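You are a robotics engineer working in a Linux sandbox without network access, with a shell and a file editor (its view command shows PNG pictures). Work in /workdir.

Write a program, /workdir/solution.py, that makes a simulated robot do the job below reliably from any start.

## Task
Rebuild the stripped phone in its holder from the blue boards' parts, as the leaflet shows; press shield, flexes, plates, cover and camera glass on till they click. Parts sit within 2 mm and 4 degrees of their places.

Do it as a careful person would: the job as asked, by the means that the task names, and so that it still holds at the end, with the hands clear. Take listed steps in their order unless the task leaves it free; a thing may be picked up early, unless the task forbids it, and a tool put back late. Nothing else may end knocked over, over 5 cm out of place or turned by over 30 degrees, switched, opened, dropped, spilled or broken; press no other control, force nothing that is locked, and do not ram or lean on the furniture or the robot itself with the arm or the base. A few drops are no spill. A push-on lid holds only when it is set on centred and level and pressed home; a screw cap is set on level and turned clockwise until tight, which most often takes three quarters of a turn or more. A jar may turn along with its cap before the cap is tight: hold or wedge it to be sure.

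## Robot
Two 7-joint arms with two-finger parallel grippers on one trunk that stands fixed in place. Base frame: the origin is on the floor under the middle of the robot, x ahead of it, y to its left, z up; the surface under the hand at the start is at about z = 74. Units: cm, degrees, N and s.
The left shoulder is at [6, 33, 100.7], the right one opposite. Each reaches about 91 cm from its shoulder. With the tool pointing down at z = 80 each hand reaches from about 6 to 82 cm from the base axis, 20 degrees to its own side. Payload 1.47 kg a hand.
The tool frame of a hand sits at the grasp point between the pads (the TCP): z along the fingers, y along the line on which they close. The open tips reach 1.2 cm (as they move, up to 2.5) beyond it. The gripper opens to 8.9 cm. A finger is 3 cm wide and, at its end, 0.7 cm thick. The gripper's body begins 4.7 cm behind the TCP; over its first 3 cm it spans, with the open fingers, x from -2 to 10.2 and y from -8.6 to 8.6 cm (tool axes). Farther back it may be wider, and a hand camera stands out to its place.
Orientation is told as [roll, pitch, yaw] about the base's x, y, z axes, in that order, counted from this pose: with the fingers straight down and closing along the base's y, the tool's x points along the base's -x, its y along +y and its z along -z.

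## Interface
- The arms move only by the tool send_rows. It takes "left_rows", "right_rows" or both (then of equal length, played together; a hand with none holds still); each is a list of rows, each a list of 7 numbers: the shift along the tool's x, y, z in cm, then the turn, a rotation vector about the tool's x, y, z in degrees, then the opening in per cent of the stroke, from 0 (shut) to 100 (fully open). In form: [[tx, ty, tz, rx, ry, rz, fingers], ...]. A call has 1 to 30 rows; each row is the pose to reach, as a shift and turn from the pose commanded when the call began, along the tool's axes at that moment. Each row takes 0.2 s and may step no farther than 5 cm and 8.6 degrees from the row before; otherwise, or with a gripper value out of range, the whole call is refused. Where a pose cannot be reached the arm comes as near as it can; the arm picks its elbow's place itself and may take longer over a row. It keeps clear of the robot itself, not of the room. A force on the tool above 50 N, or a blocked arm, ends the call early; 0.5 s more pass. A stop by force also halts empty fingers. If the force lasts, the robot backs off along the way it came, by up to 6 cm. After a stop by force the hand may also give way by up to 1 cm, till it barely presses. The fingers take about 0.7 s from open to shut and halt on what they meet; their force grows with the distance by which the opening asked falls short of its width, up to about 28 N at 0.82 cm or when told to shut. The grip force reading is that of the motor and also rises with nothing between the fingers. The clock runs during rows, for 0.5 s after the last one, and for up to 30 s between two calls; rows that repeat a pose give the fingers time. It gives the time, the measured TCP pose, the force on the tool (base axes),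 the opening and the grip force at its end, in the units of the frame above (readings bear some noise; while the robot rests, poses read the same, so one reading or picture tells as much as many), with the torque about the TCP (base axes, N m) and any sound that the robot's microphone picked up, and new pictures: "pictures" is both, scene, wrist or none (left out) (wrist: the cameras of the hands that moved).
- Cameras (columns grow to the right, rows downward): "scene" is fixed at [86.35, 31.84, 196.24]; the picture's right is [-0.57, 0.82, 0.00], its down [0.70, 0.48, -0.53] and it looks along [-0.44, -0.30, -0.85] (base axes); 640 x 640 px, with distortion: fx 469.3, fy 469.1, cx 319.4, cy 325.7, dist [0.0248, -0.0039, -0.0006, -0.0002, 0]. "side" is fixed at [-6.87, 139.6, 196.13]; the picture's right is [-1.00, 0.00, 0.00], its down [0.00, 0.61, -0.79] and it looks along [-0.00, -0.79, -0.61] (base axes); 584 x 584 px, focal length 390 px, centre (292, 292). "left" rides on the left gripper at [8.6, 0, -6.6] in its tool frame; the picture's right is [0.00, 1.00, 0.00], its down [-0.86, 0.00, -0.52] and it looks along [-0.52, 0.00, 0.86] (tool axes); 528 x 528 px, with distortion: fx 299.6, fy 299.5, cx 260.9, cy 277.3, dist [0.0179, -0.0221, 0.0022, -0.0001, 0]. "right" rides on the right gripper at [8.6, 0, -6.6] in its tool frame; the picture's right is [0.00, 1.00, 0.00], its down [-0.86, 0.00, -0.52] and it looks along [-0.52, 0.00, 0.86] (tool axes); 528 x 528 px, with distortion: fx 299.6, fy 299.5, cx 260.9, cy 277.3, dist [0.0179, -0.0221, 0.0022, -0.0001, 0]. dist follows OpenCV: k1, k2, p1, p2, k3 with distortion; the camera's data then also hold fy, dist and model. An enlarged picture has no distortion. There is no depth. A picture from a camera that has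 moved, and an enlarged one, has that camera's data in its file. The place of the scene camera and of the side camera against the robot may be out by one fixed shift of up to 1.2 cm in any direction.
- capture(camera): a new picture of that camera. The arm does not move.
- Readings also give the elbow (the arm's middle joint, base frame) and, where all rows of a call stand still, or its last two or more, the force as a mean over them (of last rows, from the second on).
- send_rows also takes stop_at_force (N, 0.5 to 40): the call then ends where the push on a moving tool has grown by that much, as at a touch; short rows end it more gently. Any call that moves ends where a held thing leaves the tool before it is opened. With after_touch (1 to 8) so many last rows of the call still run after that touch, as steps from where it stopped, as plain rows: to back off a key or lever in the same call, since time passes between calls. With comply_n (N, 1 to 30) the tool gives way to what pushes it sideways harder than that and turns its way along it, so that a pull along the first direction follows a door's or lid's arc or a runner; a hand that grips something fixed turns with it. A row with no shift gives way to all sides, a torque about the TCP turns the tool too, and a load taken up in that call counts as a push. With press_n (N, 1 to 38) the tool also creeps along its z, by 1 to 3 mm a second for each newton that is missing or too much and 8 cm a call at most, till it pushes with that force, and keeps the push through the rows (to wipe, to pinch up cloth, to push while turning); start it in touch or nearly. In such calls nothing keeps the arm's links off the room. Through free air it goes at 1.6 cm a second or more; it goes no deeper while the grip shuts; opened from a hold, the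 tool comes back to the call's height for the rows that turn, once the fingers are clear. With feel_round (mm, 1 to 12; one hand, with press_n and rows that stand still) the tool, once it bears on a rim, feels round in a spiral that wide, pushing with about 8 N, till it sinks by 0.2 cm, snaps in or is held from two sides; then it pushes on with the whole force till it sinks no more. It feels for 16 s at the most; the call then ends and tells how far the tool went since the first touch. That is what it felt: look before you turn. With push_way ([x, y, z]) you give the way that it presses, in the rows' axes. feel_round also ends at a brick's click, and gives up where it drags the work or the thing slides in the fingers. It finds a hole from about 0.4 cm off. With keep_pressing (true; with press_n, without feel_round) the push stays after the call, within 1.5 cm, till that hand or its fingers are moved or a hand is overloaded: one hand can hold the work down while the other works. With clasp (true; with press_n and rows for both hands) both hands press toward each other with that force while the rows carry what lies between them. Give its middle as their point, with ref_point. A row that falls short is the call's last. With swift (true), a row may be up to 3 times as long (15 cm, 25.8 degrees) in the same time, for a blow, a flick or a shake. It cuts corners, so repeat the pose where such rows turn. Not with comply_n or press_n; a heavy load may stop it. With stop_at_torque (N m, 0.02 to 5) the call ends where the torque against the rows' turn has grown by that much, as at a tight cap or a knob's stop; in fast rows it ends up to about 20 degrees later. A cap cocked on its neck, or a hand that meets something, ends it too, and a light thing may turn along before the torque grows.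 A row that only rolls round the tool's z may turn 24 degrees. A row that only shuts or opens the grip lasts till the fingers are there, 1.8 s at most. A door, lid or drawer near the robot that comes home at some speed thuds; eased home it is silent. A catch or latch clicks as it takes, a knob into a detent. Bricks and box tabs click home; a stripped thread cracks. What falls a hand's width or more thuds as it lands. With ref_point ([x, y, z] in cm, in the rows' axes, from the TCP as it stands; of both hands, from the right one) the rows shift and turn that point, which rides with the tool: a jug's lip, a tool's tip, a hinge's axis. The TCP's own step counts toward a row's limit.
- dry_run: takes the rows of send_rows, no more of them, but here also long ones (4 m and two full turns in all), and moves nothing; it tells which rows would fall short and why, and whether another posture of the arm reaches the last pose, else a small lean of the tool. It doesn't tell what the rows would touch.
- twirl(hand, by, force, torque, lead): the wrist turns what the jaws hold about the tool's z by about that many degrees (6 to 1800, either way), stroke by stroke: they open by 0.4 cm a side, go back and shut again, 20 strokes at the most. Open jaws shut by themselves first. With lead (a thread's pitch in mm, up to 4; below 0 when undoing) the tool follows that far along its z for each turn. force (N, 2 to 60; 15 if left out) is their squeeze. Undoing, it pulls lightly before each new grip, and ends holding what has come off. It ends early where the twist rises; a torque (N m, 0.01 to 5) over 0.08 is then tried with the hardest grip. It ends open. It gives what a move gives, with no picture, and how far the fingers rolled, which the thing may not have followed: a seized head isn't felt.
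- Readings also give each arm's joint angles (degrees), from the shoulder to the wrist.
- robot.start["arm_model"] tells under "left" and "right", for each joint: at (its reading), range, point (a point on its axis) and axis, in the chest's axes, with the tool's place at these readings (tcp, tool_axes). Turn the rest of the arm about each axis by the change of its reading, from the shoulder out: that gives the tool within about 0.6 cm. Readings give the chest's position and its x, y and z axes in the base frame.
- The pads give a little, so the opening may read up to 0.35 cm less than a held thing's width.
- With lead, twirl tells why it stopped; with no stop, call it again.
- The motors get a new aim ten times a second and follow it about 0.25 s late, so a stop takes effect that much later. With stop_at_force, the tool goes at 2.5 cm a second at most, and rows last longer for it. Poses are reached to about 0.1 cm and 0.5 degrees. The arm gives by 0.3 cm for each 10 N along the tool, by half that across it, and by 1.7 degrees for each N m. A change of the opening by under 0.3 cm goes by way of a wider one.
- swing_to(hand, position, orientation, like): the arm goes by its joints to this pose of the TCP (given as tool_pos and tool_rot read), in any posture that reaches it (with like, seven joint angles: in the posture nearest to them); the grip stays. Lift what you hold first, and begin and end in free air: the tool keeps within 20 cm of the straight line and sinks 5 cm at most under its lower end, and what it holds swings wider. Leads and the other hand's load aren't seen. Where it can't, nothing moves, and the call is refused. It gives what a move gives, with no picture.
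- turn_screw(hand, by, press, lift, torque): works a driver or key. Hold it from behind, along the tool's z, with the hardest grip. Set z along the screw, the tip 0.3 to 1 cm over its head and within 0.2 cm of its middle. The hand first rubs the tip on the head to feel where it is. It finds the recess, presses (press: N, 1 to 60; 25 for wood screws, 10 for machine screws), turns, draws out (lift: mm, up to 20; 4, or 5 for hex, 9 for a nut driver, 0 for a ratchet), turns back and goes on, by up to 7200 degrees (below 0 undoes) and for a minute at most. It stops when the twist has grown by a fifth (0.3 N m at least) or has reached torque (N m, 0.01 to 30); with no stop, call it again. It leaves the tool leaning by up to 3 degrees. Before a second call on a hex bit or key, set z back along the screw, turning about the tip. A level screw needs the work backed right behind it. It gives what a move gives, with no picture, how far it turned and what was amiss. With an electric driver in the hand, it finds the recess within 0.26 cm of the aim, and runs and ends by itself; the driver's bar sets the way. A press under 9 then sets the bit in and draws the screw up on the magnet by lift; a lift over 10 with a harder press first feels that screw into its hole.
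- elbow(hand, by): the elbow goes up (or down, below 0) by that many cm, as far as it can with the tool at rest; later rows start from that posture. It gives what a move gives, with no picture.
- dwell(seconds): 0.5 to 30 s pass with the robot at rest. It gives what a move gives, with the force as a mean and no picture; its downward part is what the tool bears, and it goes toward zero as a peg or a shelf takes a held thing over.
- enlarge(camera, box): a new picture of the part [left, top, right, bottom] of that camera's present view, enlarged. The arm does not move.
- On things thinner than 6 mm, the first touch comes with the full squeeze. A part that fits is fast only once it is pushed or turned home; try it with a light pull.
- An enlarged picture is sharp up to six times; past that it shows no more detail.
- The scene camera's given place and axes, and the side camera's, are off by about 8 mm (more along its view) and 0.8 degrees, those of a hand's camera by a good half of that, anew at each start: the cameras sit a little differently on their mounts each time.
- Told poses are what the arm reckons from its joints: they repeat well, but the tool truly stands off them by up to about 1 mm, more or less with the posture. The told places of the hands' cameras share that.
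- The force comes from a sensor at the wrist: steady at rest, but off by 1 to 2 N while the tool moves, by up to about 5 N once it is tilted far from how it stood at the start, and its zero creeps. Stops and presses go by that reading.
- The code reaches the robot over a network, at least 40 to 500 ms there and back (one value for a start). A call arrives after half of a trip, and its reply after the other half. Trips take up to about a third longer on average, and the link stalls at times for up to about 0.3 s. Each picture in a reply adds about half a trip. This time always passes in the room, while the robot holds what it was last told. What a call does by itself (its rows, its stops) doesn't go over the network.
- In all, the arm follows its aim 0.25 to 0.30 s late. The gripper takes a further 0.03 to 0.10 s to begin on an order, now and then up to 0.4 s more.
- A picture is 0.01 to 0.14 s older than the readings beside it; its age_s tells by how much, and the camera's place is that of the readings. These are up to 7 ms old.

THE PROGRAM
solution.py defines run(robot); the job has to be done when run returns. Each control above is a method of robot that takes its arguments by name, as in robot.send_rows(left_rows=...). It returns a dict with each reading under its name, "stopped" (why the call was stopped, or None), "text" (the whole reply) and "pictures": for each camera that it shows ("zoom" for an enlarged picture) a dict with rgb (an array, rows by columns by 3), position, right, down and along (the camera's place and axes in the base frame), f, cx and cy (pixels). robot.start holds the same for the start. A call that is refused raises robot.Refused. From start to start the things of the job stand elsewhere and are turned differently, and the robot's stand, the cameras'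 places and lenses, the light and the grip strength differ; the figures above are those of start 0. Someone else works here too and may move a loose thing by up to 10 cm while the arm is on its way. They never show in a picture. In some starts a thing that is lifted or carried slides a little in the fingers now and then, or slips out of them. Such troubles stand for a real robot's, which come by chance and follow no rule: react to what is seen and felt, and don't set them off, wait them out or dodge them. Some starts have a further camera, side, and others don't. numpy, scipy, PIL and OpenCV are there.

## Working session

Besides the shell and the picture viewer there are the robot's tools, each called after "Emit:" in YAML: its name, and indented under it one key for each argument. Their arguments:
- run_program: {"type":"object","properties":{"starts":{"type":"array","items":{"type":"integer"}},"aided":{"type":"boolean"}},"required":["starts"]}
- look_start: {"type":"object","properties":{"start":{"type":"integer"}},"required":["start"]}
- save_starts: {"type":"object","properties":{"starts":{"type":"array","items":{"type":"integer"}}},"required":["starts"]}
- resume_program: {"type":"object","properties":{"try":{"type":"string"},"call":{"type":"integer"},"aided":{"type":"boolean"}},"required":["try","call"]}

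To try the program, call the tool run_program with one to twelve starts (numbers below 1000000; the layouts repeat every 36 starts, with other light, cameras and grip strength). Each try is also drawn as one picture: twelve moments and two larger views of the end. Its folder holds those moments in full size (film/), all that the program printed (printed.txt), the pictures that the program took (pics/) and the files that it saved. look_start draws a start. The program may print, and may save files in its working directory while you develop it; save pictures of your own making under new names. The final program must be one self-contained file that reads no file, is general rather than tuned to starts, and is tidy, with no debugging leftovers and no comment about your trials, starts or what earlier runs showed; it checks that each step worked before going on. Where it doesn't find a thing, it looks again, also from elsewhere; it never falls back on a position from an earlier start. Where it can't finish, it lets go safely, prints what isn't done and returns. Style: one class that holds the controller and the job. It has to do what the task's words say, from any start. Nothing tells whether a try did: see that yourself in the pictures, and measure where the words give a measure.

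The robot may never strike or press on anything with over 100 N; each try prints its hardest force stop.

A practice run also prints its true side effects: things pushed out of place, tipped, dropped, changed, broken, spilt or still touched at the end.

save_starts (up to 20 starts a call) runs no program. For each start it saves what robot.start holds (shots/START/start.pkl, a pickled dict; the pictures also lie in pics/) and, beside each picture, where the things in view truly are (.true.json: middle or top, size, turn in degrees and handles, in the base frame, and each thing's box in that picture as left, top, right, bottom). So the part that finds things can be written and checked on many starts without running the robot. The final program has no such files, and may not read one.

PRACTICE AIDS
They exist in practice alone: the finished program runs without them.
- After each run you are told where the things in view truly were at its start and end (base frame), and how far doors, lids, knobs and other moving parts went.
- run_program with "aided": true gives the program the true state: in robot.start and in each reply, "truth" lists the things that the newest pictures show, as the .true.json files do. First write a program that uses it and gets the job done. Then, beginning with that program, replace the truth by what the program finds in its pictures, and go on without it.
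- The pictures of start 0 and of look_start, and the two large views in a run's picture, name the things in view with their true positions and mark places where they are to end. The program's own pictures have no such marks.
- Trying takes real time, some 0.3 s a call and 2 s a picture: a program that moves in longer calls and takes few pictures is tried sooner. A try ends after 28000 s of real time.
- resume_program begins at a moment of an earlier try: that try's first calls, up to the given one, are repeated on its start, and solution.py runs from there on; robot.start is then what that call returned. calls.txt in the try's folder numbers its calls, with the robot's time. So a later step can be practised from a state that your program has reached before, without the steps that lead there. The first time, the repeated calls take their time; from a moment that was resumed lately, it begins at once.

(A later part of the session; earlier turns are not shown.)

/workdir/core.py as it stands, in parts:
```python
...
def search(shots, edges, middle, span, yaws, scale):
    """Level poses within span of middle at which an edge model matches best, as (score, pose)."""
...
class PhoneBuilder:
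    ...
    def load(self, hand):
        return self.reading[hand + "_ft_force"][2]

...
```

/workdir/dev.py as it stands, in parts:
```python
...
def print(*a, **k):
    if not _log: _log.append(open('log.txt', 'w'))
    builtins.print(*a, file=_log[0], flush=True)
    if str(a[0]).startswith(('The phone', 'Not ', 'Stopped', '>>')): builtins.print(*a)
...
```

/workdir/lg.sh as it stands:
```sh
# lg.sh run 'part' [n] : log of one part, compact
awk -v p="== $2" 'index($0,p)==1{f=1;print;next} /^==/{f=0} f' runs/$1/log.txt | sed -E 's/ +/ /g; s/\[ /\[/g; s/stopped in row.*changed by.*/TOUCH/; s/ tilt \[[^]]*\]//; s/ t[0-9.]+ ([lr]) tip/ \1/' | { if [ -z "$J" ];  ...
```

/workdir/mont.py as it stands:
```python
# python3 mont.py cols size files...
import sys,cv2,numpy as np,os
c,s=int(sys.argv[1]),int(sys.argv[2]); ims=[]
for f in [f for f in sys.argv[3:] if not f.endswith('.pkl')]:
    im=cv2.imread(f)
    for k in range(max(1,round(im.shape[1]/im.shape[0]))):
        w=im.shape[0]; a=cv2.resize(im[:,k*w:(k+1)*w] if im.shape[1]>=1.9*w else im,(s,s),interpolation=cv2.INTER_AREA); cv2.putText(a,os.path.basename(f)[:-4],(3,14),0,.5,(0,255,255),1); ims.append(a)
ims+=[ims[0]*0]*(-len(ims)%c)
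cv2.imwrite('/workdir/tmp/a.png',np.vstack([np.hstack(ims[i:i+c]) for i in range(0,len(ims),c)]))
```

```bash
cd /workdir && W=150 ./lg.sh 037_start132 'dock board' | grep -v -E '^#' | cut -c1-200; W=150 ./lg.sh 037_start132 'dock board' | sed -n 8,18p; ls runs/037_start132/seek*; python3 mont.py 4 480 runs/037_start132/seek*.jpg
```

```text
== dock board: state 61 t=90.5
 fit f014_dock_board q=0.99 d=[0.086 0.071 0. 0. 0. -0.075] at [61.5 -14.065 75.325] -104.12
GRIP dock board [0.037 -0.026 -0.056]
 fit f015_dock_board q=0.36 d=[0.602 0.278 0. 0. 0. 0.073] at [69.562 -10.16 75.325] -93.18
 fit f016_dock_board q=0.45 d=[-0.172 0.045 0.054 0. 0. 4.905] at [69.073 -8.966 75.379] -71.39
 fit f017_dock_board q=0.40 d=[-0.087 0.071 -0.011 0. 0. -6.97 ] at [70.827 -8.597 75.313] -88.48
 fit f018_dock_board q=0.51 d=[0.043 0.159 -0.043 0. 0. 2.443] at [69.532 -9.868 75.281] -63.42
 fit f019_dock_board q=0.32 d=[-0.033 0.064 0.01 0. 0. -1.145] at [68.414 -9.138 75.335] -67.01
SEEK dock board [69.319 -9.543 75.325] (8, 60) [([69.11, -9.54, 74.07], -150, 0), ([76.07, -6.98, 76.0], -88, 0), ([72.14, -6.94, 76.35], -87, 22)]
 fit f020_dock_board q=0.60 d=[0.114 -0.004 0. 0. 0. 0.648] at [69.008 -9.595 74.073] -149.70
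 fit f021_dock_board q=0.67 d=[0.137 0.034 -0.101 0. 0. -0.586] at [69. -9.633 73.972] -154.85
 fit f022_dock_board q=0.60 d=[-0.109 0.134 -0.13 0. 0. -1.143] at [70.615 -9.215 73.943] -155.41
 fit f023_dock_board q=0.46 d=[0.179 0.014 -0.04 0. 0. 4.677] at [67.496 -9.868 74.033] -154.81
 fit f024_dock_board q=0.18 d=[-0. 0.024 -0. 0. 0. 0.674] at [68.272 -8.163 74.073] -148.37
 fit f025_dock_board q=0.59 d=[-0.213 0.255 0. 0. 0. -2.505] at [76.322 -6.763 76.001] -90.43
 fit f026_dock_board q=0.59 d=[-0.103 0.03 0.059 0. 0. -1.229] at [76.439 -6.779 76.06 ] -82.63
 fit f027_dock_board q=0.61 d=[-0.017 -0.052 -0.015 0. 0. 1.884] at [74.623 -6.766 75.986] -89.95
 fit f028_dock_board q=0.62 d=[-0.051 -0.126 -0.155 0. 0. -2.572] at [76.196 -7.891 75.846] -89.19
 fit f029_dock_board q=0.58 d=[-0.019 -0.062 -0.034 0. 0. -3.255] at [76.711 -5.519 75.967] -89.87
 fit f030_dock_board q=0.57 d=[-0.254 0.378 -0. 0. 0. -3.46 ] at [72.496 -6.705 76.506] -90.52
 fit f031_dock_board q=0.46 d=[-0.202 0.179 0.122 0. 0. 4.176] at [72.941 -6.652 76.566] -86.53
 fit f032_dock_board q=0.39 d=[0.088 0.089 0.002 0. -0. -0.079] at [73.638 -7.066 76.345] -80.48
 fit f033_dock_board q=0.37 d=[0. 0.113 -0.044 0. 0. -3.283] at [71.003 -7.515 76.335] -83.82
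 fit f034_dock_board q=0.36 d=[-0. 0.144 -0.006 0. 0. -0.972] at [70.929 -6.451 76.376] -91.84
SEEK dock board [69.319 -9.543 75.325] (12, 180) [([76.29, -6.76, 75.58], -87, 0), ([75.05, 2.24, 75.88], 99, 10), ([69.2, -9.7, 74.04], -167, 0)]
 fit f035_dock_board q=0.53 d=[0.469 -0.012 0. 0. 0. -3.992] at [76.299 -7.226 75.579] -91.23
 fit f036_dock_board q=0.62 d=[-0.035 0.023 0.17 0. 0. -0.463] at [76.312 -6.773 75.75 ] -91.62
 fit f037_dock_board q=0.54 d=[-0.038 -0.137 0.051 0. 0. -5.286] at [74.646 -6.793 75.63 ] -86.01
 fit f038_dock_board q=0.71 d=[0.048 -0.092 0.068 0. 0. 1.738] at [76.195 -7.904 75.647] -89.42
 fit f039_dock_board q=0.54 d=[-0.079 -0.058 -0.029 0. 0. 8.319] at [76.497 -5.519 75.551] -93.27
 fit f040_dock_board q=0.37 d=[0.478 -0.021 0. 0. 0. -0.293] at [76.179 -8.382 75.647] -89.71
 fit f041_dock_board q=0.61 d=[0.031 0.109 0.152 0. 0. -5.962] at [76.506 -7.121 75.799] -88.86
 fit f042_dock_board q=0.44 d=[-0.116 -0.022 0.028 0. 0. 3.134] at [76.179 -7.586 75.675] -90.20
 fit f043_dock_board q=0.45 d=[-0.054 0.063 0.052 0. 0. 5.461] at [75.164 -6.81 75.699] -93.09
 fit f044_dock_board q=0.36 d=[-0.028 -0.095 0.084 0. 0. -6.388] at [74.597 -8.388 75.731] -89.28
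 fit f045_dock_board q=0.42 d=[0.39 -0.21 -0. 0. 0. -1.899] at [75.192 2.653 75.94 ] 96.76
 fit f046_dock_board q=0.44 d=[-0.09 -0.033 0.021 -0. 0. -1.484] at [76.481 1.9 75.903] 93.26
 fit f047_dock_board q=0.53 d=[-0.116 -0.094 0.07 0. 0. -1.047] at [75.186 1.975 75.96 ] 93.69
 fit f048_dock_board q=0.50 d=[0.028 -0.13 0.074 -0. 0. -2.308] at [74.262 2.261 75.979] 87.23
 fit f049_dock_board q=0.52 d=[-0.016 0.007 0.005 -0. 0. 1.107] at [73.837 3.323 75.886] 90.61
 fit f050_dock_board q=0.54 d=[-0.231 -0.355 0. 0. 0. -0.123] at [69.347 -9.307 74.037] -167.21
 fit f051_dock_board q=0.63 d=[0.061 0.037 -0.08 0. 0. -4.405] at [69.017 -9.617 73.956] -154.53
 fit f052_dock_board q=0.44 d=[0.107 0.021 -0.029 0. 0. 2.097] at [67.613 -9.918 74.008] -153.25
 fit f053_dock_board q=0.25 d=[0.066 0.025 0.001 0. 0. 0.354] at [68.602 -8.554 74.038] -154.99
 fit f054_dock_board q=0.17 d=[-0. 0.048 -0.001 0. 0. 2.489] at [67.825 -8.446 74.036] -147.64
SEEK dock board [71.007 -23.158 74.525] (14, 180) [([69.18, -9.56, 74.55], -150, 31), ([71.76, -22.26, 75.48], 88, 37), ([74.35, -11.11, 74.65], 0, 16
 fit f055_dock_board q=0.75 d=[-0.032 -0.01 -0. 0. -0. -2.603] at [69.197 -9.538 74.569] -152.57
 fit f056_dock_board q=0.57 d=[-0.158 0.008 0.034 -0. 0. -0.091] at [69.087 -9.614 74.663] -153.55
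 fit f057_dock_board q=0.67 d=[-0.035 0.039 -0.152 0. 0. -1.171] at [70.593 -9.199 74.44 ] -154.81
 fit f058_dock_board q=0.21 d=[-0.23 0.025 -0.014 -0. 0. -3.824] at [68.615 -8.024 74.659] -152.69
 fit f059_dock_board q=0.55 d=[-0.276 -0.071 0.012 0. 0. -0.616] at [67.887 -9.779 74.705] -148.95
 fit f060_dock_board q=0.35 d=[-0.163 0.016 -0. 0. -0. -1.056] at [71.737 -22.407 75.422] 87.13
 fit f061_dock_board q=0.43 d=[-0.171 -0.046 -0.067 -0. 0. -6.858] at [71.779 -22.41 75.398] 83.19
 fit f062_dock_board q=0.24 d=[0.1 -0.094 -0.071 0. -0. -6.836] at [72.174 -20.859 75.502] 83.21
 fit f063_dock_board q=0.12 d=[0.153 -0.189 -0.021 -0. 0. -0.837] at [71.502 -23.088 75.608] 72.98
 fit f064_dock_board q=0.26 d=[-0. 0.233 0.012 0. 0. 6.4 ] at [72.73 -22.698 75.369] 74.05
 fit f065_dock_board q=0.53 d=[0.227 0.474 0. -0. 0. -0.235] at [74.567 -10.652 74.791] -0.43
 fit f066_dock_board q=0.56 d=[0.006 0.033 -0.096 0. -0. -1.585] at [74.557 -10.65 74.567] -0.42
 fit f067_dock_board q=0.48 d=[0.035 0.066 0.005 -0. -0. 3.495] at [73.844 -10.706 74.675] -11.16
 fit f068_dock_board q=0.43 d=[-0.063 0.053 -0.18 0. 0. 6.566] at [75.243 -11.16 74.487] 7.46
 fit f069_dock_board q=0.34 d=[-0.14 0.145 -0.013 -0. -0. 7.869] at [74.453 -9.518 74.667] 8.73
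SEEK dock board [74.511 -1.504 75.622] (12, 180) [([76.39, -6.78, 75.5], -84, 0), ([74.44, 7.64, 75.03], 179, 0), ([74.53, -11.13, 74.1], 2, 11)]
 fit f070_dock_board q=0.50 d=[0.024 0.029 0. 0. 0. 0.165] at [76.424 -6.798 75.504] -83.72
 fit f071_dock_board q=0.56 d=[-0.002 0.002 0.195 0. 0. -0.494] at [76.444 -6.776 75.699] -83.08
 fit f072_dock_board q=0.53 d=[-0.051 0.091 0.122 0. 0. 0.813] at [75.186 -6.782 75.625] -92.21
 fit f073_dock_board q=0.71 d=[-0.024 0.016 0.099 0. 0. -1.74 ] at [76.208 -7.903 75.603] -89.54
 fit f074_dock_board q=0.42 d=[0.038 0.025 0.027 0. 0. -1.227] at [75.168 -7.915 75.531] -89.03
 fit f075_dock_board q=0.57 d=[-0.314 0.05 0. 0. 0. -0.162] at [76.255 -7.588 75.603] -89.70
 fit f076_dock_board q=0.68 d=[0.015 -0.018 0.161 0. 0. -3.232] at [76.291 -7.119 75.763] -91.47
 fit f077_dock_board q=0.50 d=[-0.07 -0.004 -0.115 0. 0. 2.63 ] at [76.165 -7.683 75.487] -96.04
 fit f078_dock_board q=0.41 d=[0.016 0.074 0.015 0. 0. 4.623] at [75.128 -7.129 75.618] -94.05
 fit f079_dock_board q=0.44 d=[0.035 -0.037 -0.03 0. 0. -7.153] at [74.783 -8.447 75.573] -79.74
HEIGHT dock board None
 fit f080_dock_board q=0.47 d=[-0.243 -0.077 0. 0. 0. 1.212] at [74.68 7.712 75.034] -179.67
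 fit f081_dock_board q=0.56 d=[-0.022 0.034 -0.155 0. 0. 0.219] at [74.658 7.705 74.878] -179.36
 fit f082_dock_board q=0.45 d=[-0.012 -0.008 0.103 0. 0. -3.787] at [75.299 7.795 75.137] 166.20
 fit f083_dock_board q=0.37 d=[-0.064 0.116 -0.055 0. 0. -4.921] at [73.961 7.58 74.978] -179.28
 fit f084_dock_board q=0.35 d=[-0.005 -0.16 -0.016 0. 0. -2.616] at [73.953 8.498 75.018] 172.59
 fit f085_dock_board q=0.48 d=[0.002 0.428 -0. 0. 0. -1.252] at [74.514 -10.706 74.135] 0.29
 fit f086_dock_board q=0.48 d=[-0.011 0.029 0.022 0. -0. -2.764] at [74.514 -10.706 74.12 ] 0.06
 fit f087_dock_board q=0.41 d=[0.101 0.108 -0.029 0. -0. -2.963] at [73.877 -11.017 74.097] -0.14
 fit f088_dock_board q=0.36 d=[-0.005 0.049 -0.027 -0. 0. 6.311] at [75.272 -11.181 74.075] 14.48
 fit f089_dock_board q=0.32 d=[-0.055 0.179 -0.008 0. -0. -2.854] at [75.316 -9.506 74.096] -0.03
Stopped: the dock board is not found lying where it can be gripped
Not fitted: dock board, front camera, ear speaker, wide camera, main camera, coin motor, headphone jack, speaker box, battery, chip shield, battery fl
#68 DRY {'stopped': None, 'text': 'every row is in reach'}
#69 r [61.446 -14.089 76.299] yaw -104.2 gap 3.03 0.0N F [0.3, -1.3, -0.1] 
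#70 r [61.446 -14.079 75.289] yaw -104.2 gap 3.03 0.2N F [0.2, -1.3, -0.3] 
#71 r [61.466 -14.095 75.269] yaw -104.2 gap 2.29 10.1N F [0.2, -1.2, -0.2] 
#72 r [61.46 -14.078 77.117] yaw -104.3 gap 2.29 10.0N F [0.2, -1.3, -0.6] 
GRIP dock board [0.037 -0.026 -0.056]
#73 r [71.373 -8.378 76.882] yaw -93.3 gap 1.89 0.0N F [0.3, -0.7, -0.3] stopped in row 12 (right hand): the held thing left the tool; the commanded
#74 r [69.286 -9.65 77.015] yaw -93.3 gap 2.96 0.1N F [0.8, -1.0, -0.4] 
#75 r [69.326 -9.524 76.975] yaw -93.4 gap 2.96 0.1N F [0.8, -0.8, -0.3] 
 fit f015_dock_board q=0.36 d=[0.602 0.278 0. 0. 0. 0.073] at [69.562 -10.16 75.325] -93.18
 fit f016_dock_board q=0.45 d=[-0.172 0.045 0.054 0. 0. 4.905] at [69.073 -8.966 75.379] -71.39
runs/037_start132/seek108.jpg
runs/037_start132/seek134.jpg
runs/037_start132/seek157.jpg
runs/037_start132/seek86.jpg
```

View /workdir/tmp/a.png

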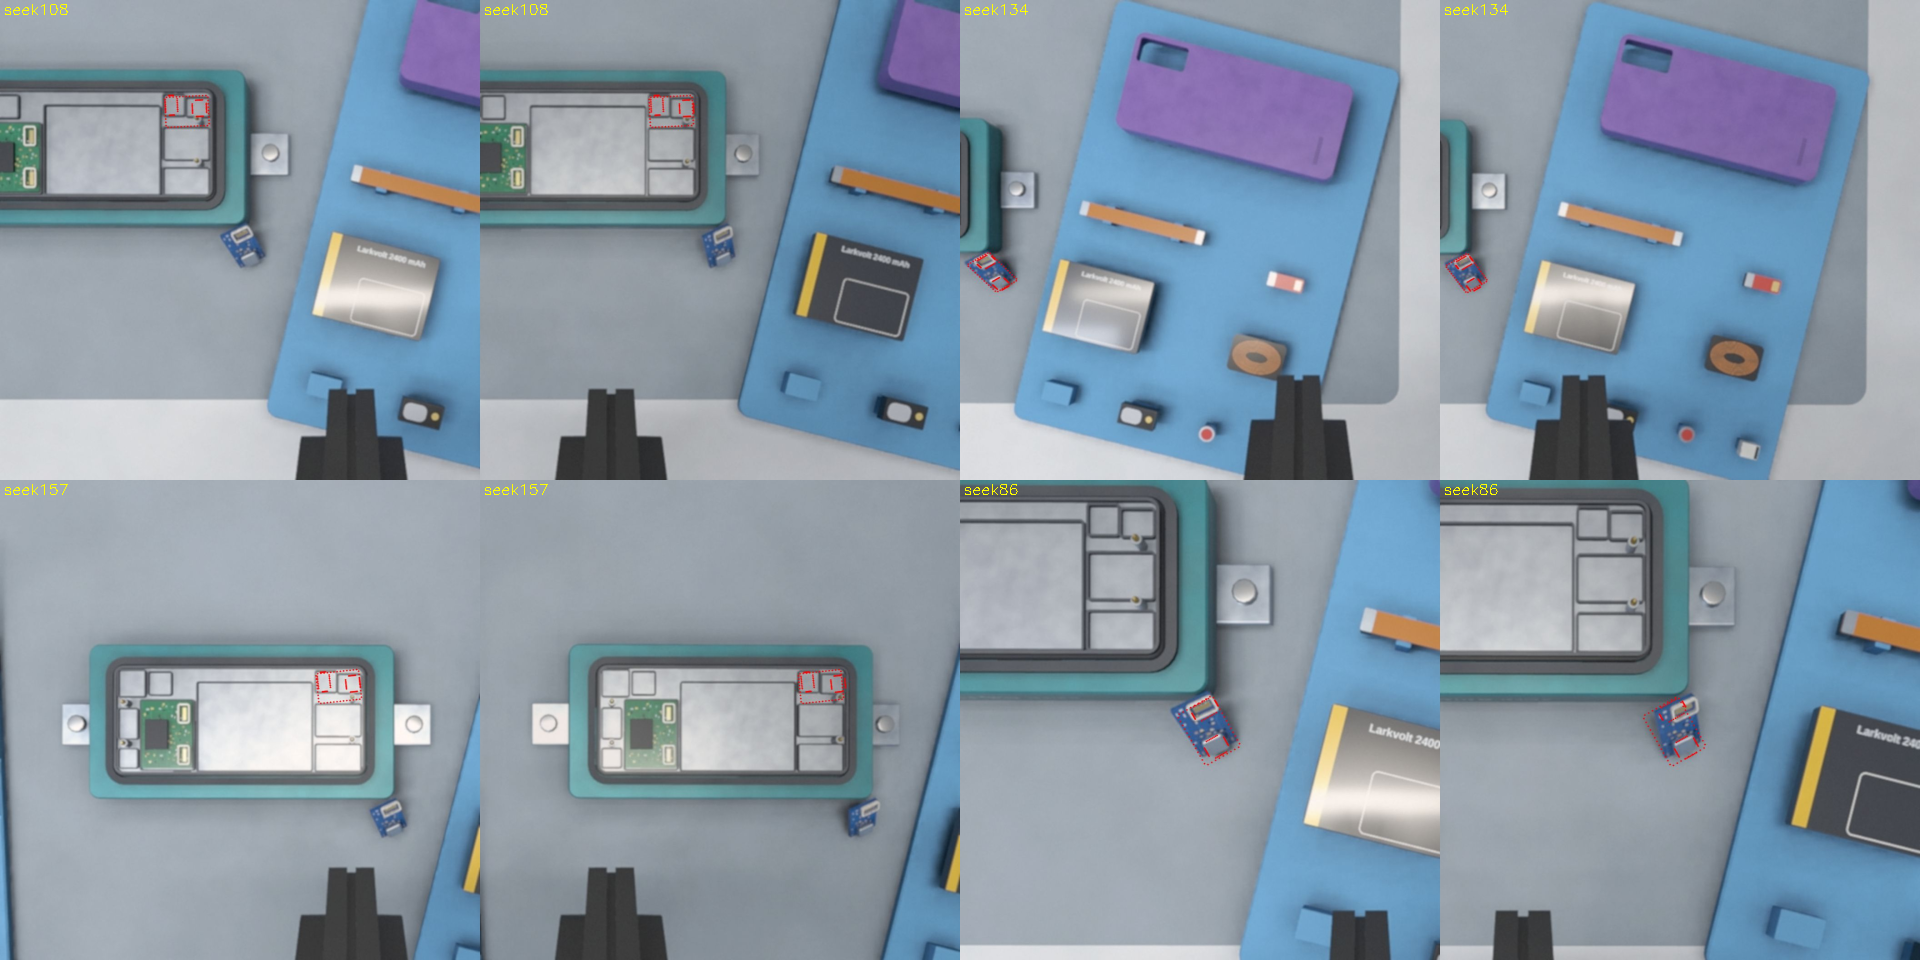

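```bash
cd /workdir && W=130 ./lg.sh 037_start124 'dock board' | grep -v -E '^#' | cut -c1-170 | head -24;  W=130 ./lg.sh 037_start124 'front camera' | grep -E '^(SEEK|CHOICE|RES|HEI|GRIP|REF)|thud|left the' | cut -c1-200 | head -70; ls runs/037_start124/seek*; python3 mont.py 4 480 runs/037_start124/seek*.jpg
```

```text
== dock board: state 61 t=98.5
 fit f014_dock_board q=1.00 d=[0.096 -0.07 0. 0. 0. 0.199] at [49.83 -10.435 75.286] -90.37
GRIP dock board [0.011 -0.014 -0.056]
 fit f015_dock_board q=0.37 d=[0.35 -0.013 0. 0. 0. 0.19 ] at [67.424 1.33 75.286] -89.78
 fit f016_dock_board q=0.58 d=[0.032 -0.038 0.076 0. 0. -2.371] at [67.401 2.347 75.362] -91.03
 fit f017_dock_board q=0.52 d=[-0.038 -0.09 0.021 0. 0. -4.66 ] at [68.615 2.096 75.307] -114.19
 fit f018_dock_board q=0.51 d=[-0.054 0.077 0.011 0. 0. 3.731] at [68.968 1.328 75.297] -90.15
 fit f019_dock_board q=0.33 d=[-0.068 -0.069 -0.019 0. 0. -6.887] at [67.412 1.59 75.267] -90.33
SEEK dock board [67.437 1.68 75.286] (8, 60) [([69.28, 3.25, 75.99], -108, 13), ([71.24, 3.32, 75.76], -90, 6), ([67.47, 3.24, 75.
 fit f020_dock_board q=0.98 d=[0. -0.053 -0. 0. 0. -1.868] at [69.23 3.265 75.999] -110.28
 fit f021_dock_board q=0.95 d=[-0.018 0.041 0.005 0.011 -0.037 -0.033] at [69.545 8.465 75.615] -89.99
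 fit f022_dock_board q=0.61 d=[0.149 0.018 0.001 0. -0. 0.26 ] at [69.563 3.067 75.617] -89.73
 fit f023_dock_board q=0.77 d=[-0.029 0.012 -0.17 0. 0. 1.972] at [69.267 3.289 75.446] -107.59
 fit f024_dock_board q=0.55 d=[-0.135 0.148 -0.124 0. -0. 8.996] at [71.173 2.309 75.492] -95.34
 fit f025_dock_board q=0.69 d=[-0.15 -0.035 0.075 0. 0. 1.567] at [70.177 4.716 75.691] -113.21
 fit f026_dock_board q=0.59 d=[-0.065 0.05 0.04 0. 0. -0.348] at [68.764 1.91 75.656] -109.91
RESULT dock board [-0.074 -0.279 -17.593]
 fit f027_dock_board q=0.74 d=[0.045 0.007 0. 0. 0. -1.679] at [69.26 3.244 75.657] -109.27
 fit f028_dock_board q=0.80 d=[-0.028 0.043 0.227 0. 0. 1.652] at [69.267 3.248 75.884] -109.85
 fit f029_dock_board q=0.54 d=[-0.006 0.061 0.057 0. 0. 0.895] at [67.827 3.194 75.714] -89.73
 fit f030_dock_board q=0.44 d=[-0.031 0.049 0.02 0. 0. 5.127] at [67.825 4.094 75.677] -111.59
 fit f031_dock_board q=0.65 d=[-0.057 0.053 0.246 0. 0. -0.009] at [68.736 1.922 75.903] -111.51
HEIGHT dock board 0.459
 fit f032_dock_board q=0.76 d=[-0.218 0.105 0. 0. 0. 3.04 ] at [69.431 3.415 76.116] -106.23
GRIP front camera [0.011 0.02 0.216]
#217 l [60.326 22.42 77.285] yaw -91.1 gap 0.48 0.0N F [0.6, -0.6, -0.6] stopped in row 8 (left hand): the held thing left the too
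SEEK front camera [58.792 24.281 75.313] (8, 60) [([56.3, 31.97, 75.14], -91, 0)]
HEIGHT front camera 0.169
CHOICE front camera usual room -0.21 strain 0 part [56.32 31.93 75.31] -91 0
GRIP front camera [-0.056 -0.016 0.171]
RESULT front camera [0.011 -0.554 0.038]
HEIGHT front camera 0.064
RESULT front camera [0.009 -0.457 -0.026]
HEIGHT front camera 0.031
RESULT front camera [0.05 -0.46 -0.892]
HEIGHT front camera 0.22
RESULT front camera [0.033 -0.493 -0.101]
HEIGHT front camera 0.109
HEIGHT front camera 0.199
CHOICE front camera usual room 0.27 strain 0 part [66.99 14.39 75.88] -91 0
GRIP front camera [0.034 0.007 0.261]
RESULT front camera [0.203 0.076 0.359]
HEIGHT front camera 0.297
RESULT front camera [0.291 0.013 -1.234]
HEIGHT front camera 0.215
RESULT front camera [0.19 0.119 0.281]
HEIGHT front camera 0.312
RESULT front camera [0.177 -0.184 0.274]
HEIGHT front camera None
HEIGHT front camera 0.058
CHOICE front camera (-90, [0.0, 0.0, 0.22], 0) room 0.3 strain 0 part [68.92 14.52 75.74] -92 0
GRIP front camera None
REFUSED swing_to it found no way there; nothing moved
#364 l [68.068 14.559 77.314] yaw -92.5 gap 1.6 0.0N F [0.9, -0.1, -0.3] heard: thud
HEIGHT front camera None
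SEEK front camera [67.364 14.138 75.639] (8, 60) [([67.56, 11.24, 75.39], -89, 0), ([67.09, 13.15, 76.23], -92, 0), ([69.45, 17.98
HEIGHT front camera None
REFUSED swing_to it found no way there; nothing moved
SEEK front camera [67.364 14.138 75.639] (12, 180) [([70.1, 14.21, 75.73], -11, 20), ([67.15, 13.06, 76.33], 91, 0), ([71.6, 2.79,
CHOICE front camera (-90, [0.0, 0.0, 0.22], 20) room -0.02 strain 0 part [71.07 12.98 75.73] -2 20
GRIP front camera None
SEEK front camera [69.732 11.087 75.94 ] (8, 60) [([69.75, 4.24, 75.67], 0, 0), ([69.82, 3.39, 75.57], -1, 25), ([69.43, 17.98, 73
HEIGHT front camera None
CHOICE front camera (-90, [-0.31, -0.0, 0.22], 0) room -0.21 strain 0 part [69.3 2.44 75.43] -1 25
GRIP front camera [-0.366 -0.095 0.244]
SEEK front camera [58.541 8.471 74.013] (8, 60) [([59.95, 8.13, 73.49], -87, 26), ([57.48, 14.13, 73.73], -58, 0), ([58.31, 7.95, 
HEIGHT front camera 0.242
CHOICE front camera usual room 0.24 strain 0 part [57.46 13.99 74.01] -58 0
GRIP front camera None
SEEK front camera [57.461 13.989 74.007] (8, 60) [([57.32, 14.4, 73.72], -58, 0), ([61.35, 16.15, 73.55], -86, 19), ([60.42, 16.55
HEIGHT front camera 0.362
CHOICE front camera usual room 0.32 strain 0 part [57.29 14.41 74.09] -58 0
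GRIP front camera None
HEIGHT front camera -0.009
CHOICE front camera (-90, [0.0, 0.0, 0.22], 0) room 0.31 strain 0 part [57.58 14.07 74.08] -58 0
GRIP front camera [0.023 -0.023 0.23 ]
HEIGHT front camera -0.015
CHOICE front camera usual room 0.24 strain 0 part [58.55 8.46 74. ] -90 0
GRIP front camera None
HEIGHT front camera 0.009
CHOICE front camera usual room 0.24 strain 0 part [58.49 8.32 74.01] -90 0
GRIP front camera None
SEEK front camera [58.488 8.321 74.007] (8, 60) [([58.48, 8.43, 73.93], -90, 0), ([59.61, 15.75, 75.22], -95, 54), ([60.59, 15.96,
HEIGHT front camera 0.075
CHOICE front camera (90, [0.0, 0.0, 0.22], 0) room 0.24 strain 0 part [58.46 8.32 74.01] -90 0
GRIP front camera [-0.003 -0.01 0.221]
runs/037_start124/seek230.jpg
runs/037_start124/seek383.jpg
runs/037_start124/seek409.jpg
runs/037_start124/seek443.jpg
runs/037_start124/seek496.jpg
runs/037_start124/seek526.jpg
runs/037_start124/seek609.jpg
runs/037_start124/seek86.jpg
```

View /workdir/tmp/a.png

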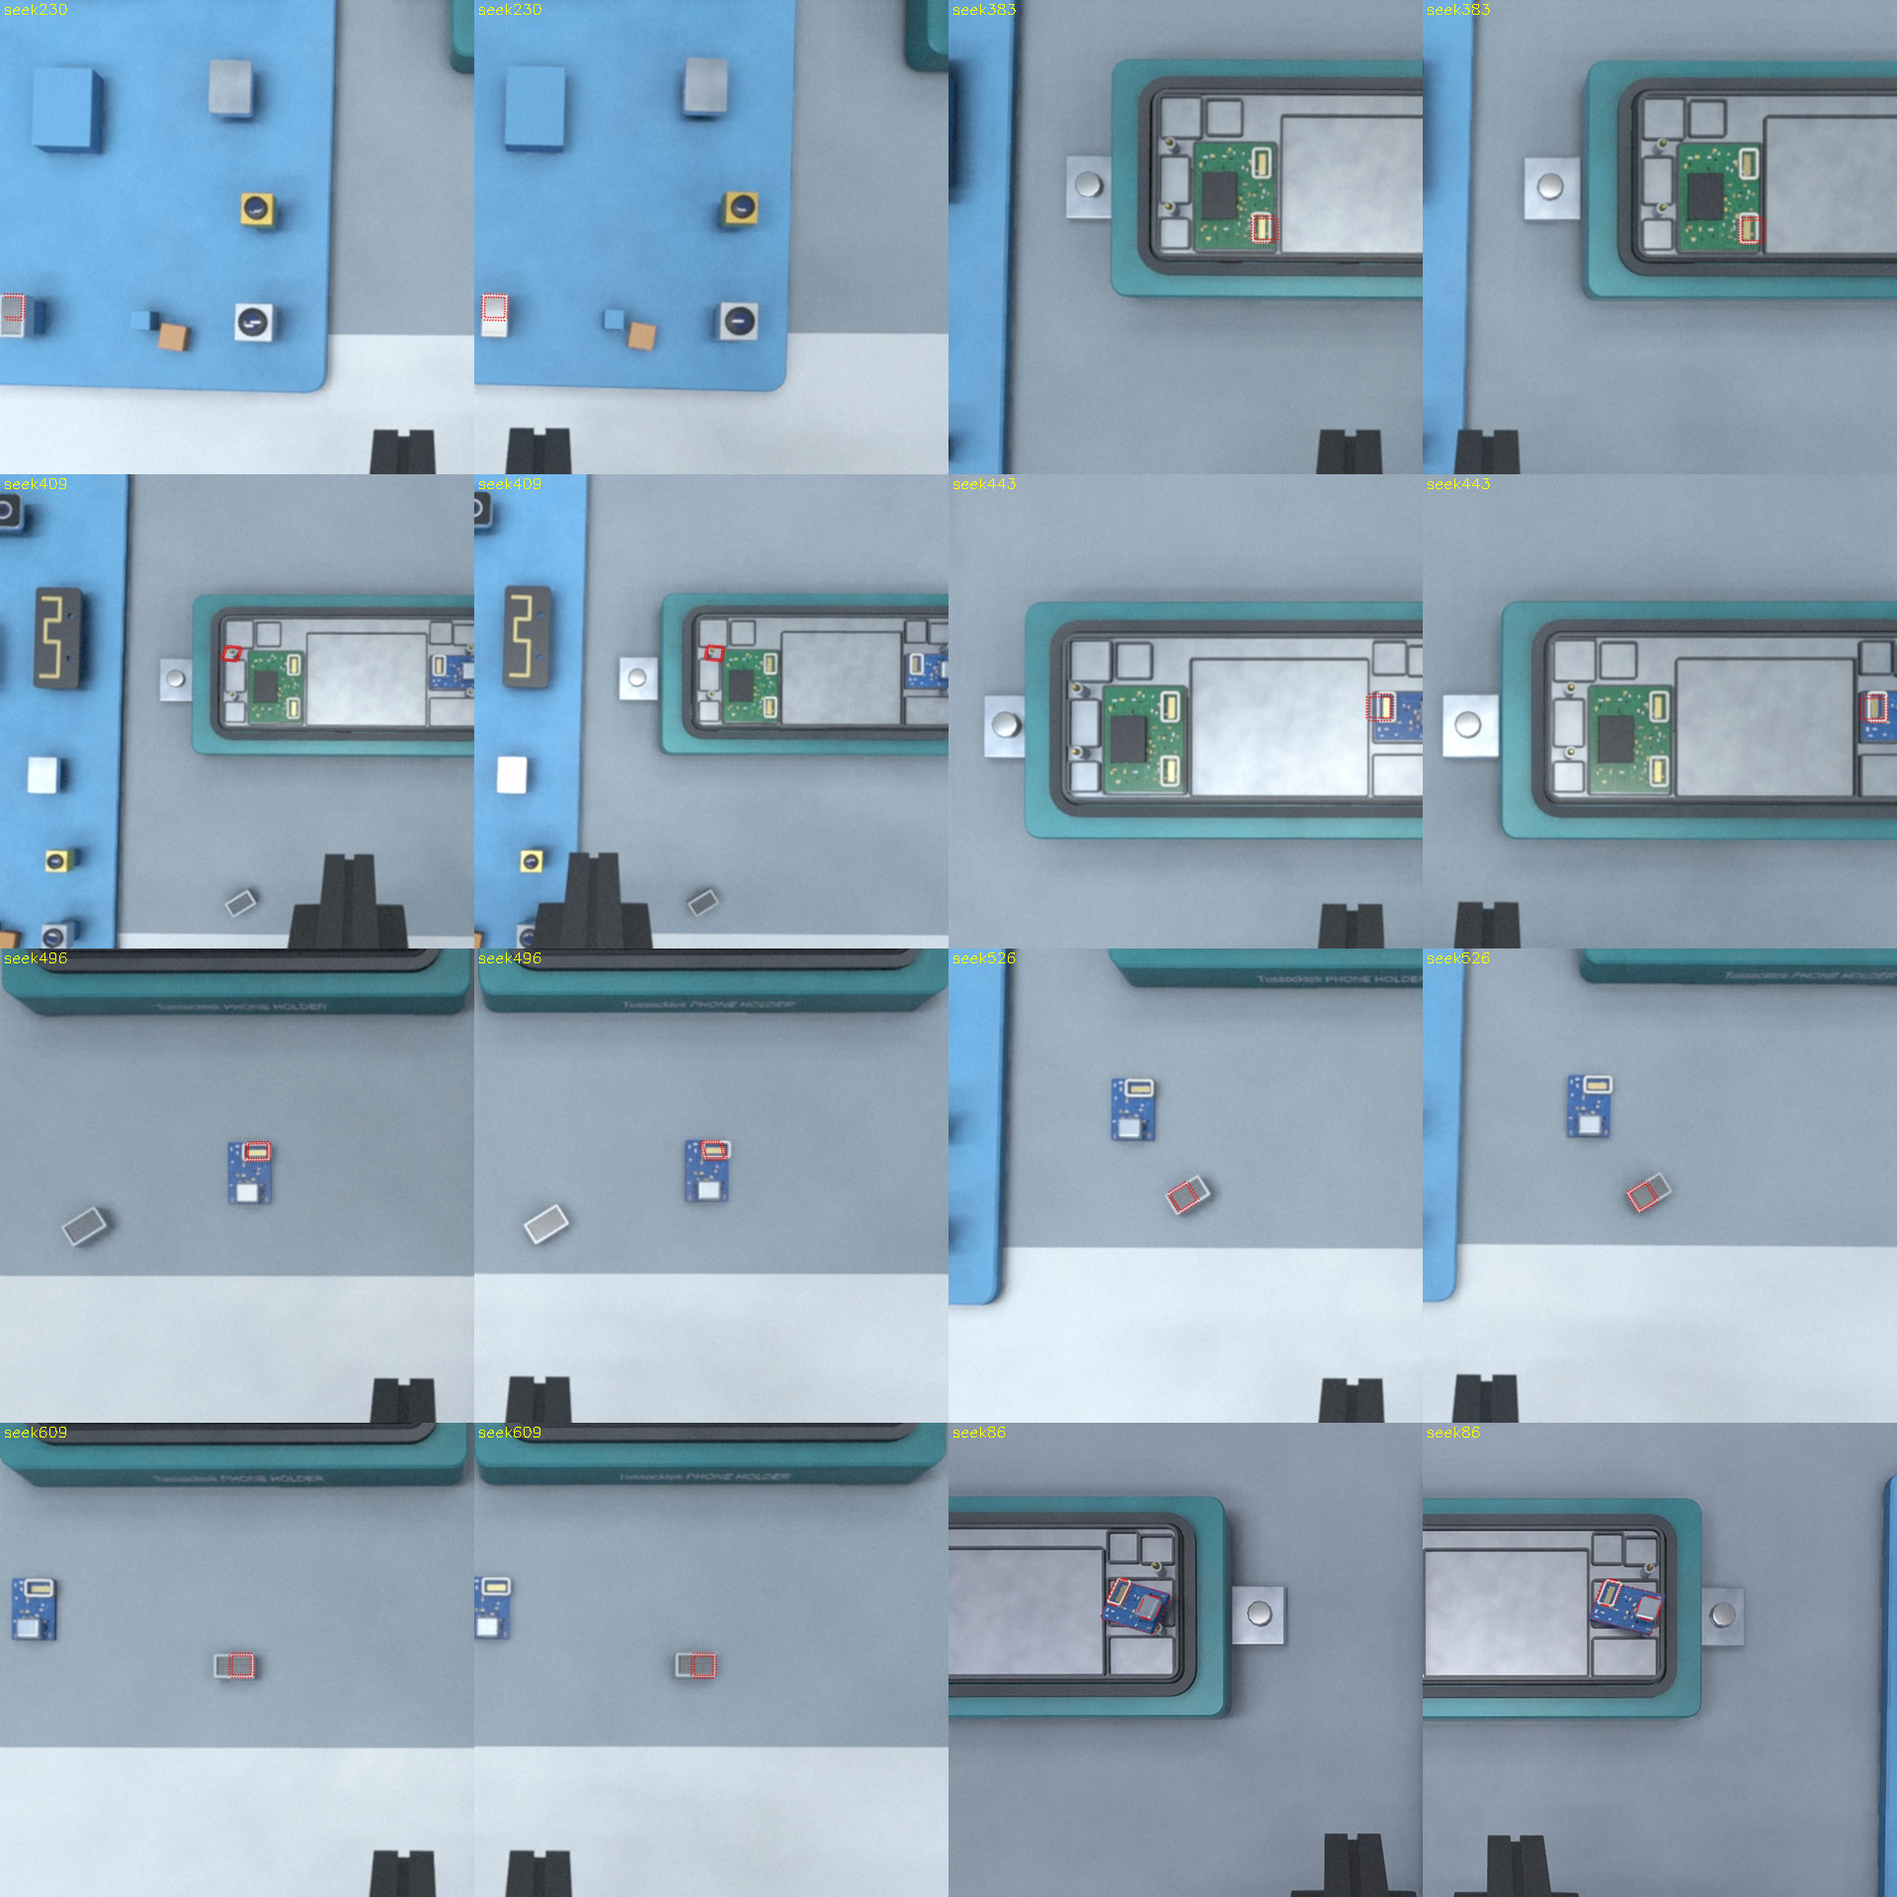

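```bash
cd /workdir && python3 - <<'EOF'
import glob,re,os,collections
n=0; C=collections.Counter()
for r in sorted(glob.glob('runs/0[23]*')):
    if not os.path.exists(r+'/log.txt') or r[5:8] in('032','034','035','036'): continue
    t=open(r+'/log.txt').read()
    if 'TRUTH' in t: continue
    n+=1
    for blk in t.split('\n== ')[1:]:
        name=blk.split(':')[0]
        k=len(re.findall('left the tool',blk)); g=len(re.findall(r'^GRIP .* None',blk,re.M))
        if k or g:
            m=re.search(r'^SEEK [a-z ]+\[.*?\] \(.*?\) (.{0,40})',blk,re.M)
            print(r[5:],name,'left',k,'nogrip',g,'seeks',blk.count('\nSEEK'),m[1] if m else '', 'FAIL' if 'Stopped' in blk else ''); C[name]+=1
print(n,C)
# in-hand shifts
import numpy as np
for r in sorted(glob.glob('runs/0[23]*')):
    if not os.path.exists(r+'/log.txt'): continue
    t=open(r+'/log.txt').read()
    for m in re.finditer(r'^GRIP ([a-z ]+) \[.*\n(?:#.*\n)+  fit (\S+) q=(\S+) d=\[(.*?)\]',t,re.M):
        d=np.array(m[4].split(),float)
        if abs(d[1])>0.16 and float(m[3])>0.7 and abs(d[0])<0.05 and 'left the' not in m[0]: print('  slide',r[5:],m[2],m[3],d.round(2))
EOF
```

```text
023_start24 chip shield left 2 nogrip 0 seeks 1  
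023_start29 main board left 1 nogrip 1 seeks 0  
024_start37 coin motor left 1 nogrip 0 seeks 4 [([61.5, -22.36, 75.15], -108, 10)] FAIL
024_start60 coin motor left 1 nogrip 1 seeks 4 [([58.9, -23.54, 74.88], -107, 23), ([60 FAIL
024_start61 main camera left 0 nogrip 1 seeks 1 [([50.24, 14.85, 73.86], -69, 0), ([51.1 
024_start61 speaker box left 1 nogrip 1 seeks 0  
028_start64 main board left 4 nogrip 5 seeks 0  FAIL
028_start74 long flex left 0 nogrip 1 seeks 0  
028_start75 board plate left 0 nogrip 1 seeks 0  
030_start110 charging coil left 0 nogrip 1 seeks 0  
030_start76 chip shield left 1 nogrip 1 seeks 0  
030_start77 chip shield left 0 nogrip 11 seeks 12 [([68.42, 23.84, 75.34], -84, 4), ([66.9 FAIL
030_start87 wide camera left 0 nogrip 1 seeks 0  
030_start89 chip shield left 1 nogrip 1 seeks 0  
031_start89 main board left 1 nogrip 0 seeks 0  
033_start114 back cover left 1 nogrip 1 seeks 0  
033_start115 main board left 1 nogrip 0 seeks 1 [([67.6, 23.0, 74.49], -94, 0), ([66.62, 
033_start115 dock plate left 1 nogrip 0 seeks 4 [] FAIL
033_start120 speaker box left 0 nogrip 1 seeks 0  
037_start123 dock plate left 2 nogrip 0 seeks 0  
037_start123 back cover left 1 nogrip 0 seeks 0  
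037_start124 dock board left 1 nogrip 0 seeks 1 [([69.28, 3.25, 75.99], -108, 13), ([71. 
037_start124 front camera left 1 nogrip 6 seeks 7 [([56.3, 31.97, 75.14], -91, 0)] FAIL
037_start131 back cover left 1 nogrip 0 seeks 0  
037_start132 dock board left 1 nogrip 0 seeks 4 [([69.11, -9.54, 74.07], -150, 0), ([76. FAIL
89 Counter({'chip shield': 4, 'main board': 4, 'back cover': 3, 'coin motor': 2, 'speaker box': 2, 'dock plate': 2, 'dock board': 2, 'main camera': 1, 'long flex': 1, 'board plate': 1, 'charging coil': 1, 'wide camera': 1, 'front camera': 1})
  slide 029_start2 f075_front_camera 0.75 [ 0.    0.16  0.    0.    0.   -0.  ]
  slide 029_start2 f117_front_camera 0.91 [ 0.   -0.54  0.    0.   -0.   -0.  ]
  slide 029_start2 f246_front_camera 0.71 [ 0.    0.16  0.    0.   -0.   -0.  ]
  slide 029_start2 f1096_headphone_jack 0.75 [-0.    0.25  0.   -0.   -0.   -0.  ]
```

```bash
cd /workdir && python3 - <<'EOF'
import glob,re,os,collections,numpy as np
for r in sorted(glob.glob('runs/0[123]*')):
    if not os.path.exists(r+'/log.txt') or r[5:8] in('032','034','035','036'): continue
    t=open(r+'/log.txt').read()
    if 'TRUTH' in t: continue
    for blk in t.split('\n== ')[1:]:
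        name=blk.split(':')[0]
        if name in('review','end'): continue
        pre=blk.split('\nGRIP')[0]
        f=re.findall(r'  fit \S+ q=(\S+) d=\[(.*?)\]',pre)
        if f and 'RESULT' not in pre:
            d=np.array(f[0][1].split(),float)
            if 'SEEK' in pre or float(f[0][0])<0.7 or np.hypot(*d[:2])>0.5 : print(r[5:],name,f[0][0],d[[0,1,5]].round(2),'SEEK' in pre)
EOF
python3 -c "
import pickle,glob
s=pickle.load(open(glob.glob('/workdir/shots/*/start.pkl')[0],'rb')); print(s['arm_model']['left']['range'],s['arm_model']['right']['range'])"; cat m4.py; ls shots | head -50 | tr '\n' ' '
```

```text
[[-175.0, 175.0], [-116.0, 118.0], [-175.0, 175.0], [-3.0, 181.0], [-175.0, 175.0], [-95.0, 178.0], [-175.0, 175.0]] [[-175.0, 175.0], [-116.0, 118.0], [-175.0, 175.0], [-3.0, 181.0], [-175.0, 175.0], [-95.0, 178.0], [-175.0, 175.0]]
class Drop(Dev):
    armed=None
    def travel(s, hand, target, opening, pace=4.9):
        if s.armed is None or pace!=3: return super().travel(hand,target,opening,pace)
        part,f=s.armed; s.armed=None
        here=s.aim[hand]; end=frame(z=max(here[2,3]-target[2,3],0))@target; way=between(here,end)
        n=int(np.ceil(np.linalg.norm(way[:3])/3)); at=lambda k: here@frame(*(way*min(k,n)/n)); wide=part.width+.25
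        if f<0: legs=[(here,wide,3),(at(1),opening,3)]
        elif f>1: legs=[(end,opening,3),(target,opening,3),(target,wide,3),(target,opening,3)]
        else:
            k=int(f*n); legs=[(at(j),opening,3.1) for j in range(1,k+1)]+[(at(k+1),wide,3.1),(at(k+2),wide,3.1),(at(k+3),wide,3.1)]
        s.move(hand,*legs); s.move(hand,(s.aim[hand],opening,1))
        print('DROP',part.name,round(f,2),s.tip(hand)[:3,3]); s.reading={**s.reading,'truth':s.robot.capture(camera=hand).get('truth')}; s.truth(part)
        return False
    def place(s, part, held):
        if part.name in s.todo: s.armed=(part,s.todo.pop(part.name))
        return super().place(part,held)
def run(robot):
    b=Drop(robot); rng=np.random.default_rng(int(abs(robot.start['left_tool_pos'][0])*100)+SEED); names=list(b.parts); late=rng.random()<LATE
    b.todo={n:rng.uniform(.1,1.02) for n in (names[10:] if late else names[:10])}; plan=dict(b.todo)
    b.prepare(); out=[]; fails=0
    for part in b.parts.values():
        if part.seat[0] not in b.fitted: continue
        if not late and part.name not in plan or late and fails>1: break
        n0=b.robot.n
        try: b.fit_part(part); res='ok'
        except (RuntimeError,robot.Refused) as e:
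            fails+=1; res='FAIL '+str(e)[-22:]; print('FAILED',part.name,e); b.let_go(part.hand); b.lift(part.hand,4,pace=2)
            b.reading={**b.reading,'truth':b.robot.capture(camera=part.hand).get('truth')}; b.truth(part); part.pose=frame(0,0,0)
        if part.name in plan or res!='ok': out.append(f"{part.name[:9]} {res} {b.robot.n-n0}")
    print('>>',' | '.join(out))
SEED=1; LATE=.6
0 1 10 11 12 13 14 15 16 17 18 19 2 20 21 22 23 24 25 26 27 28 29 3 30 31 32 33 34 35 4 5 6 7 8 9 
```

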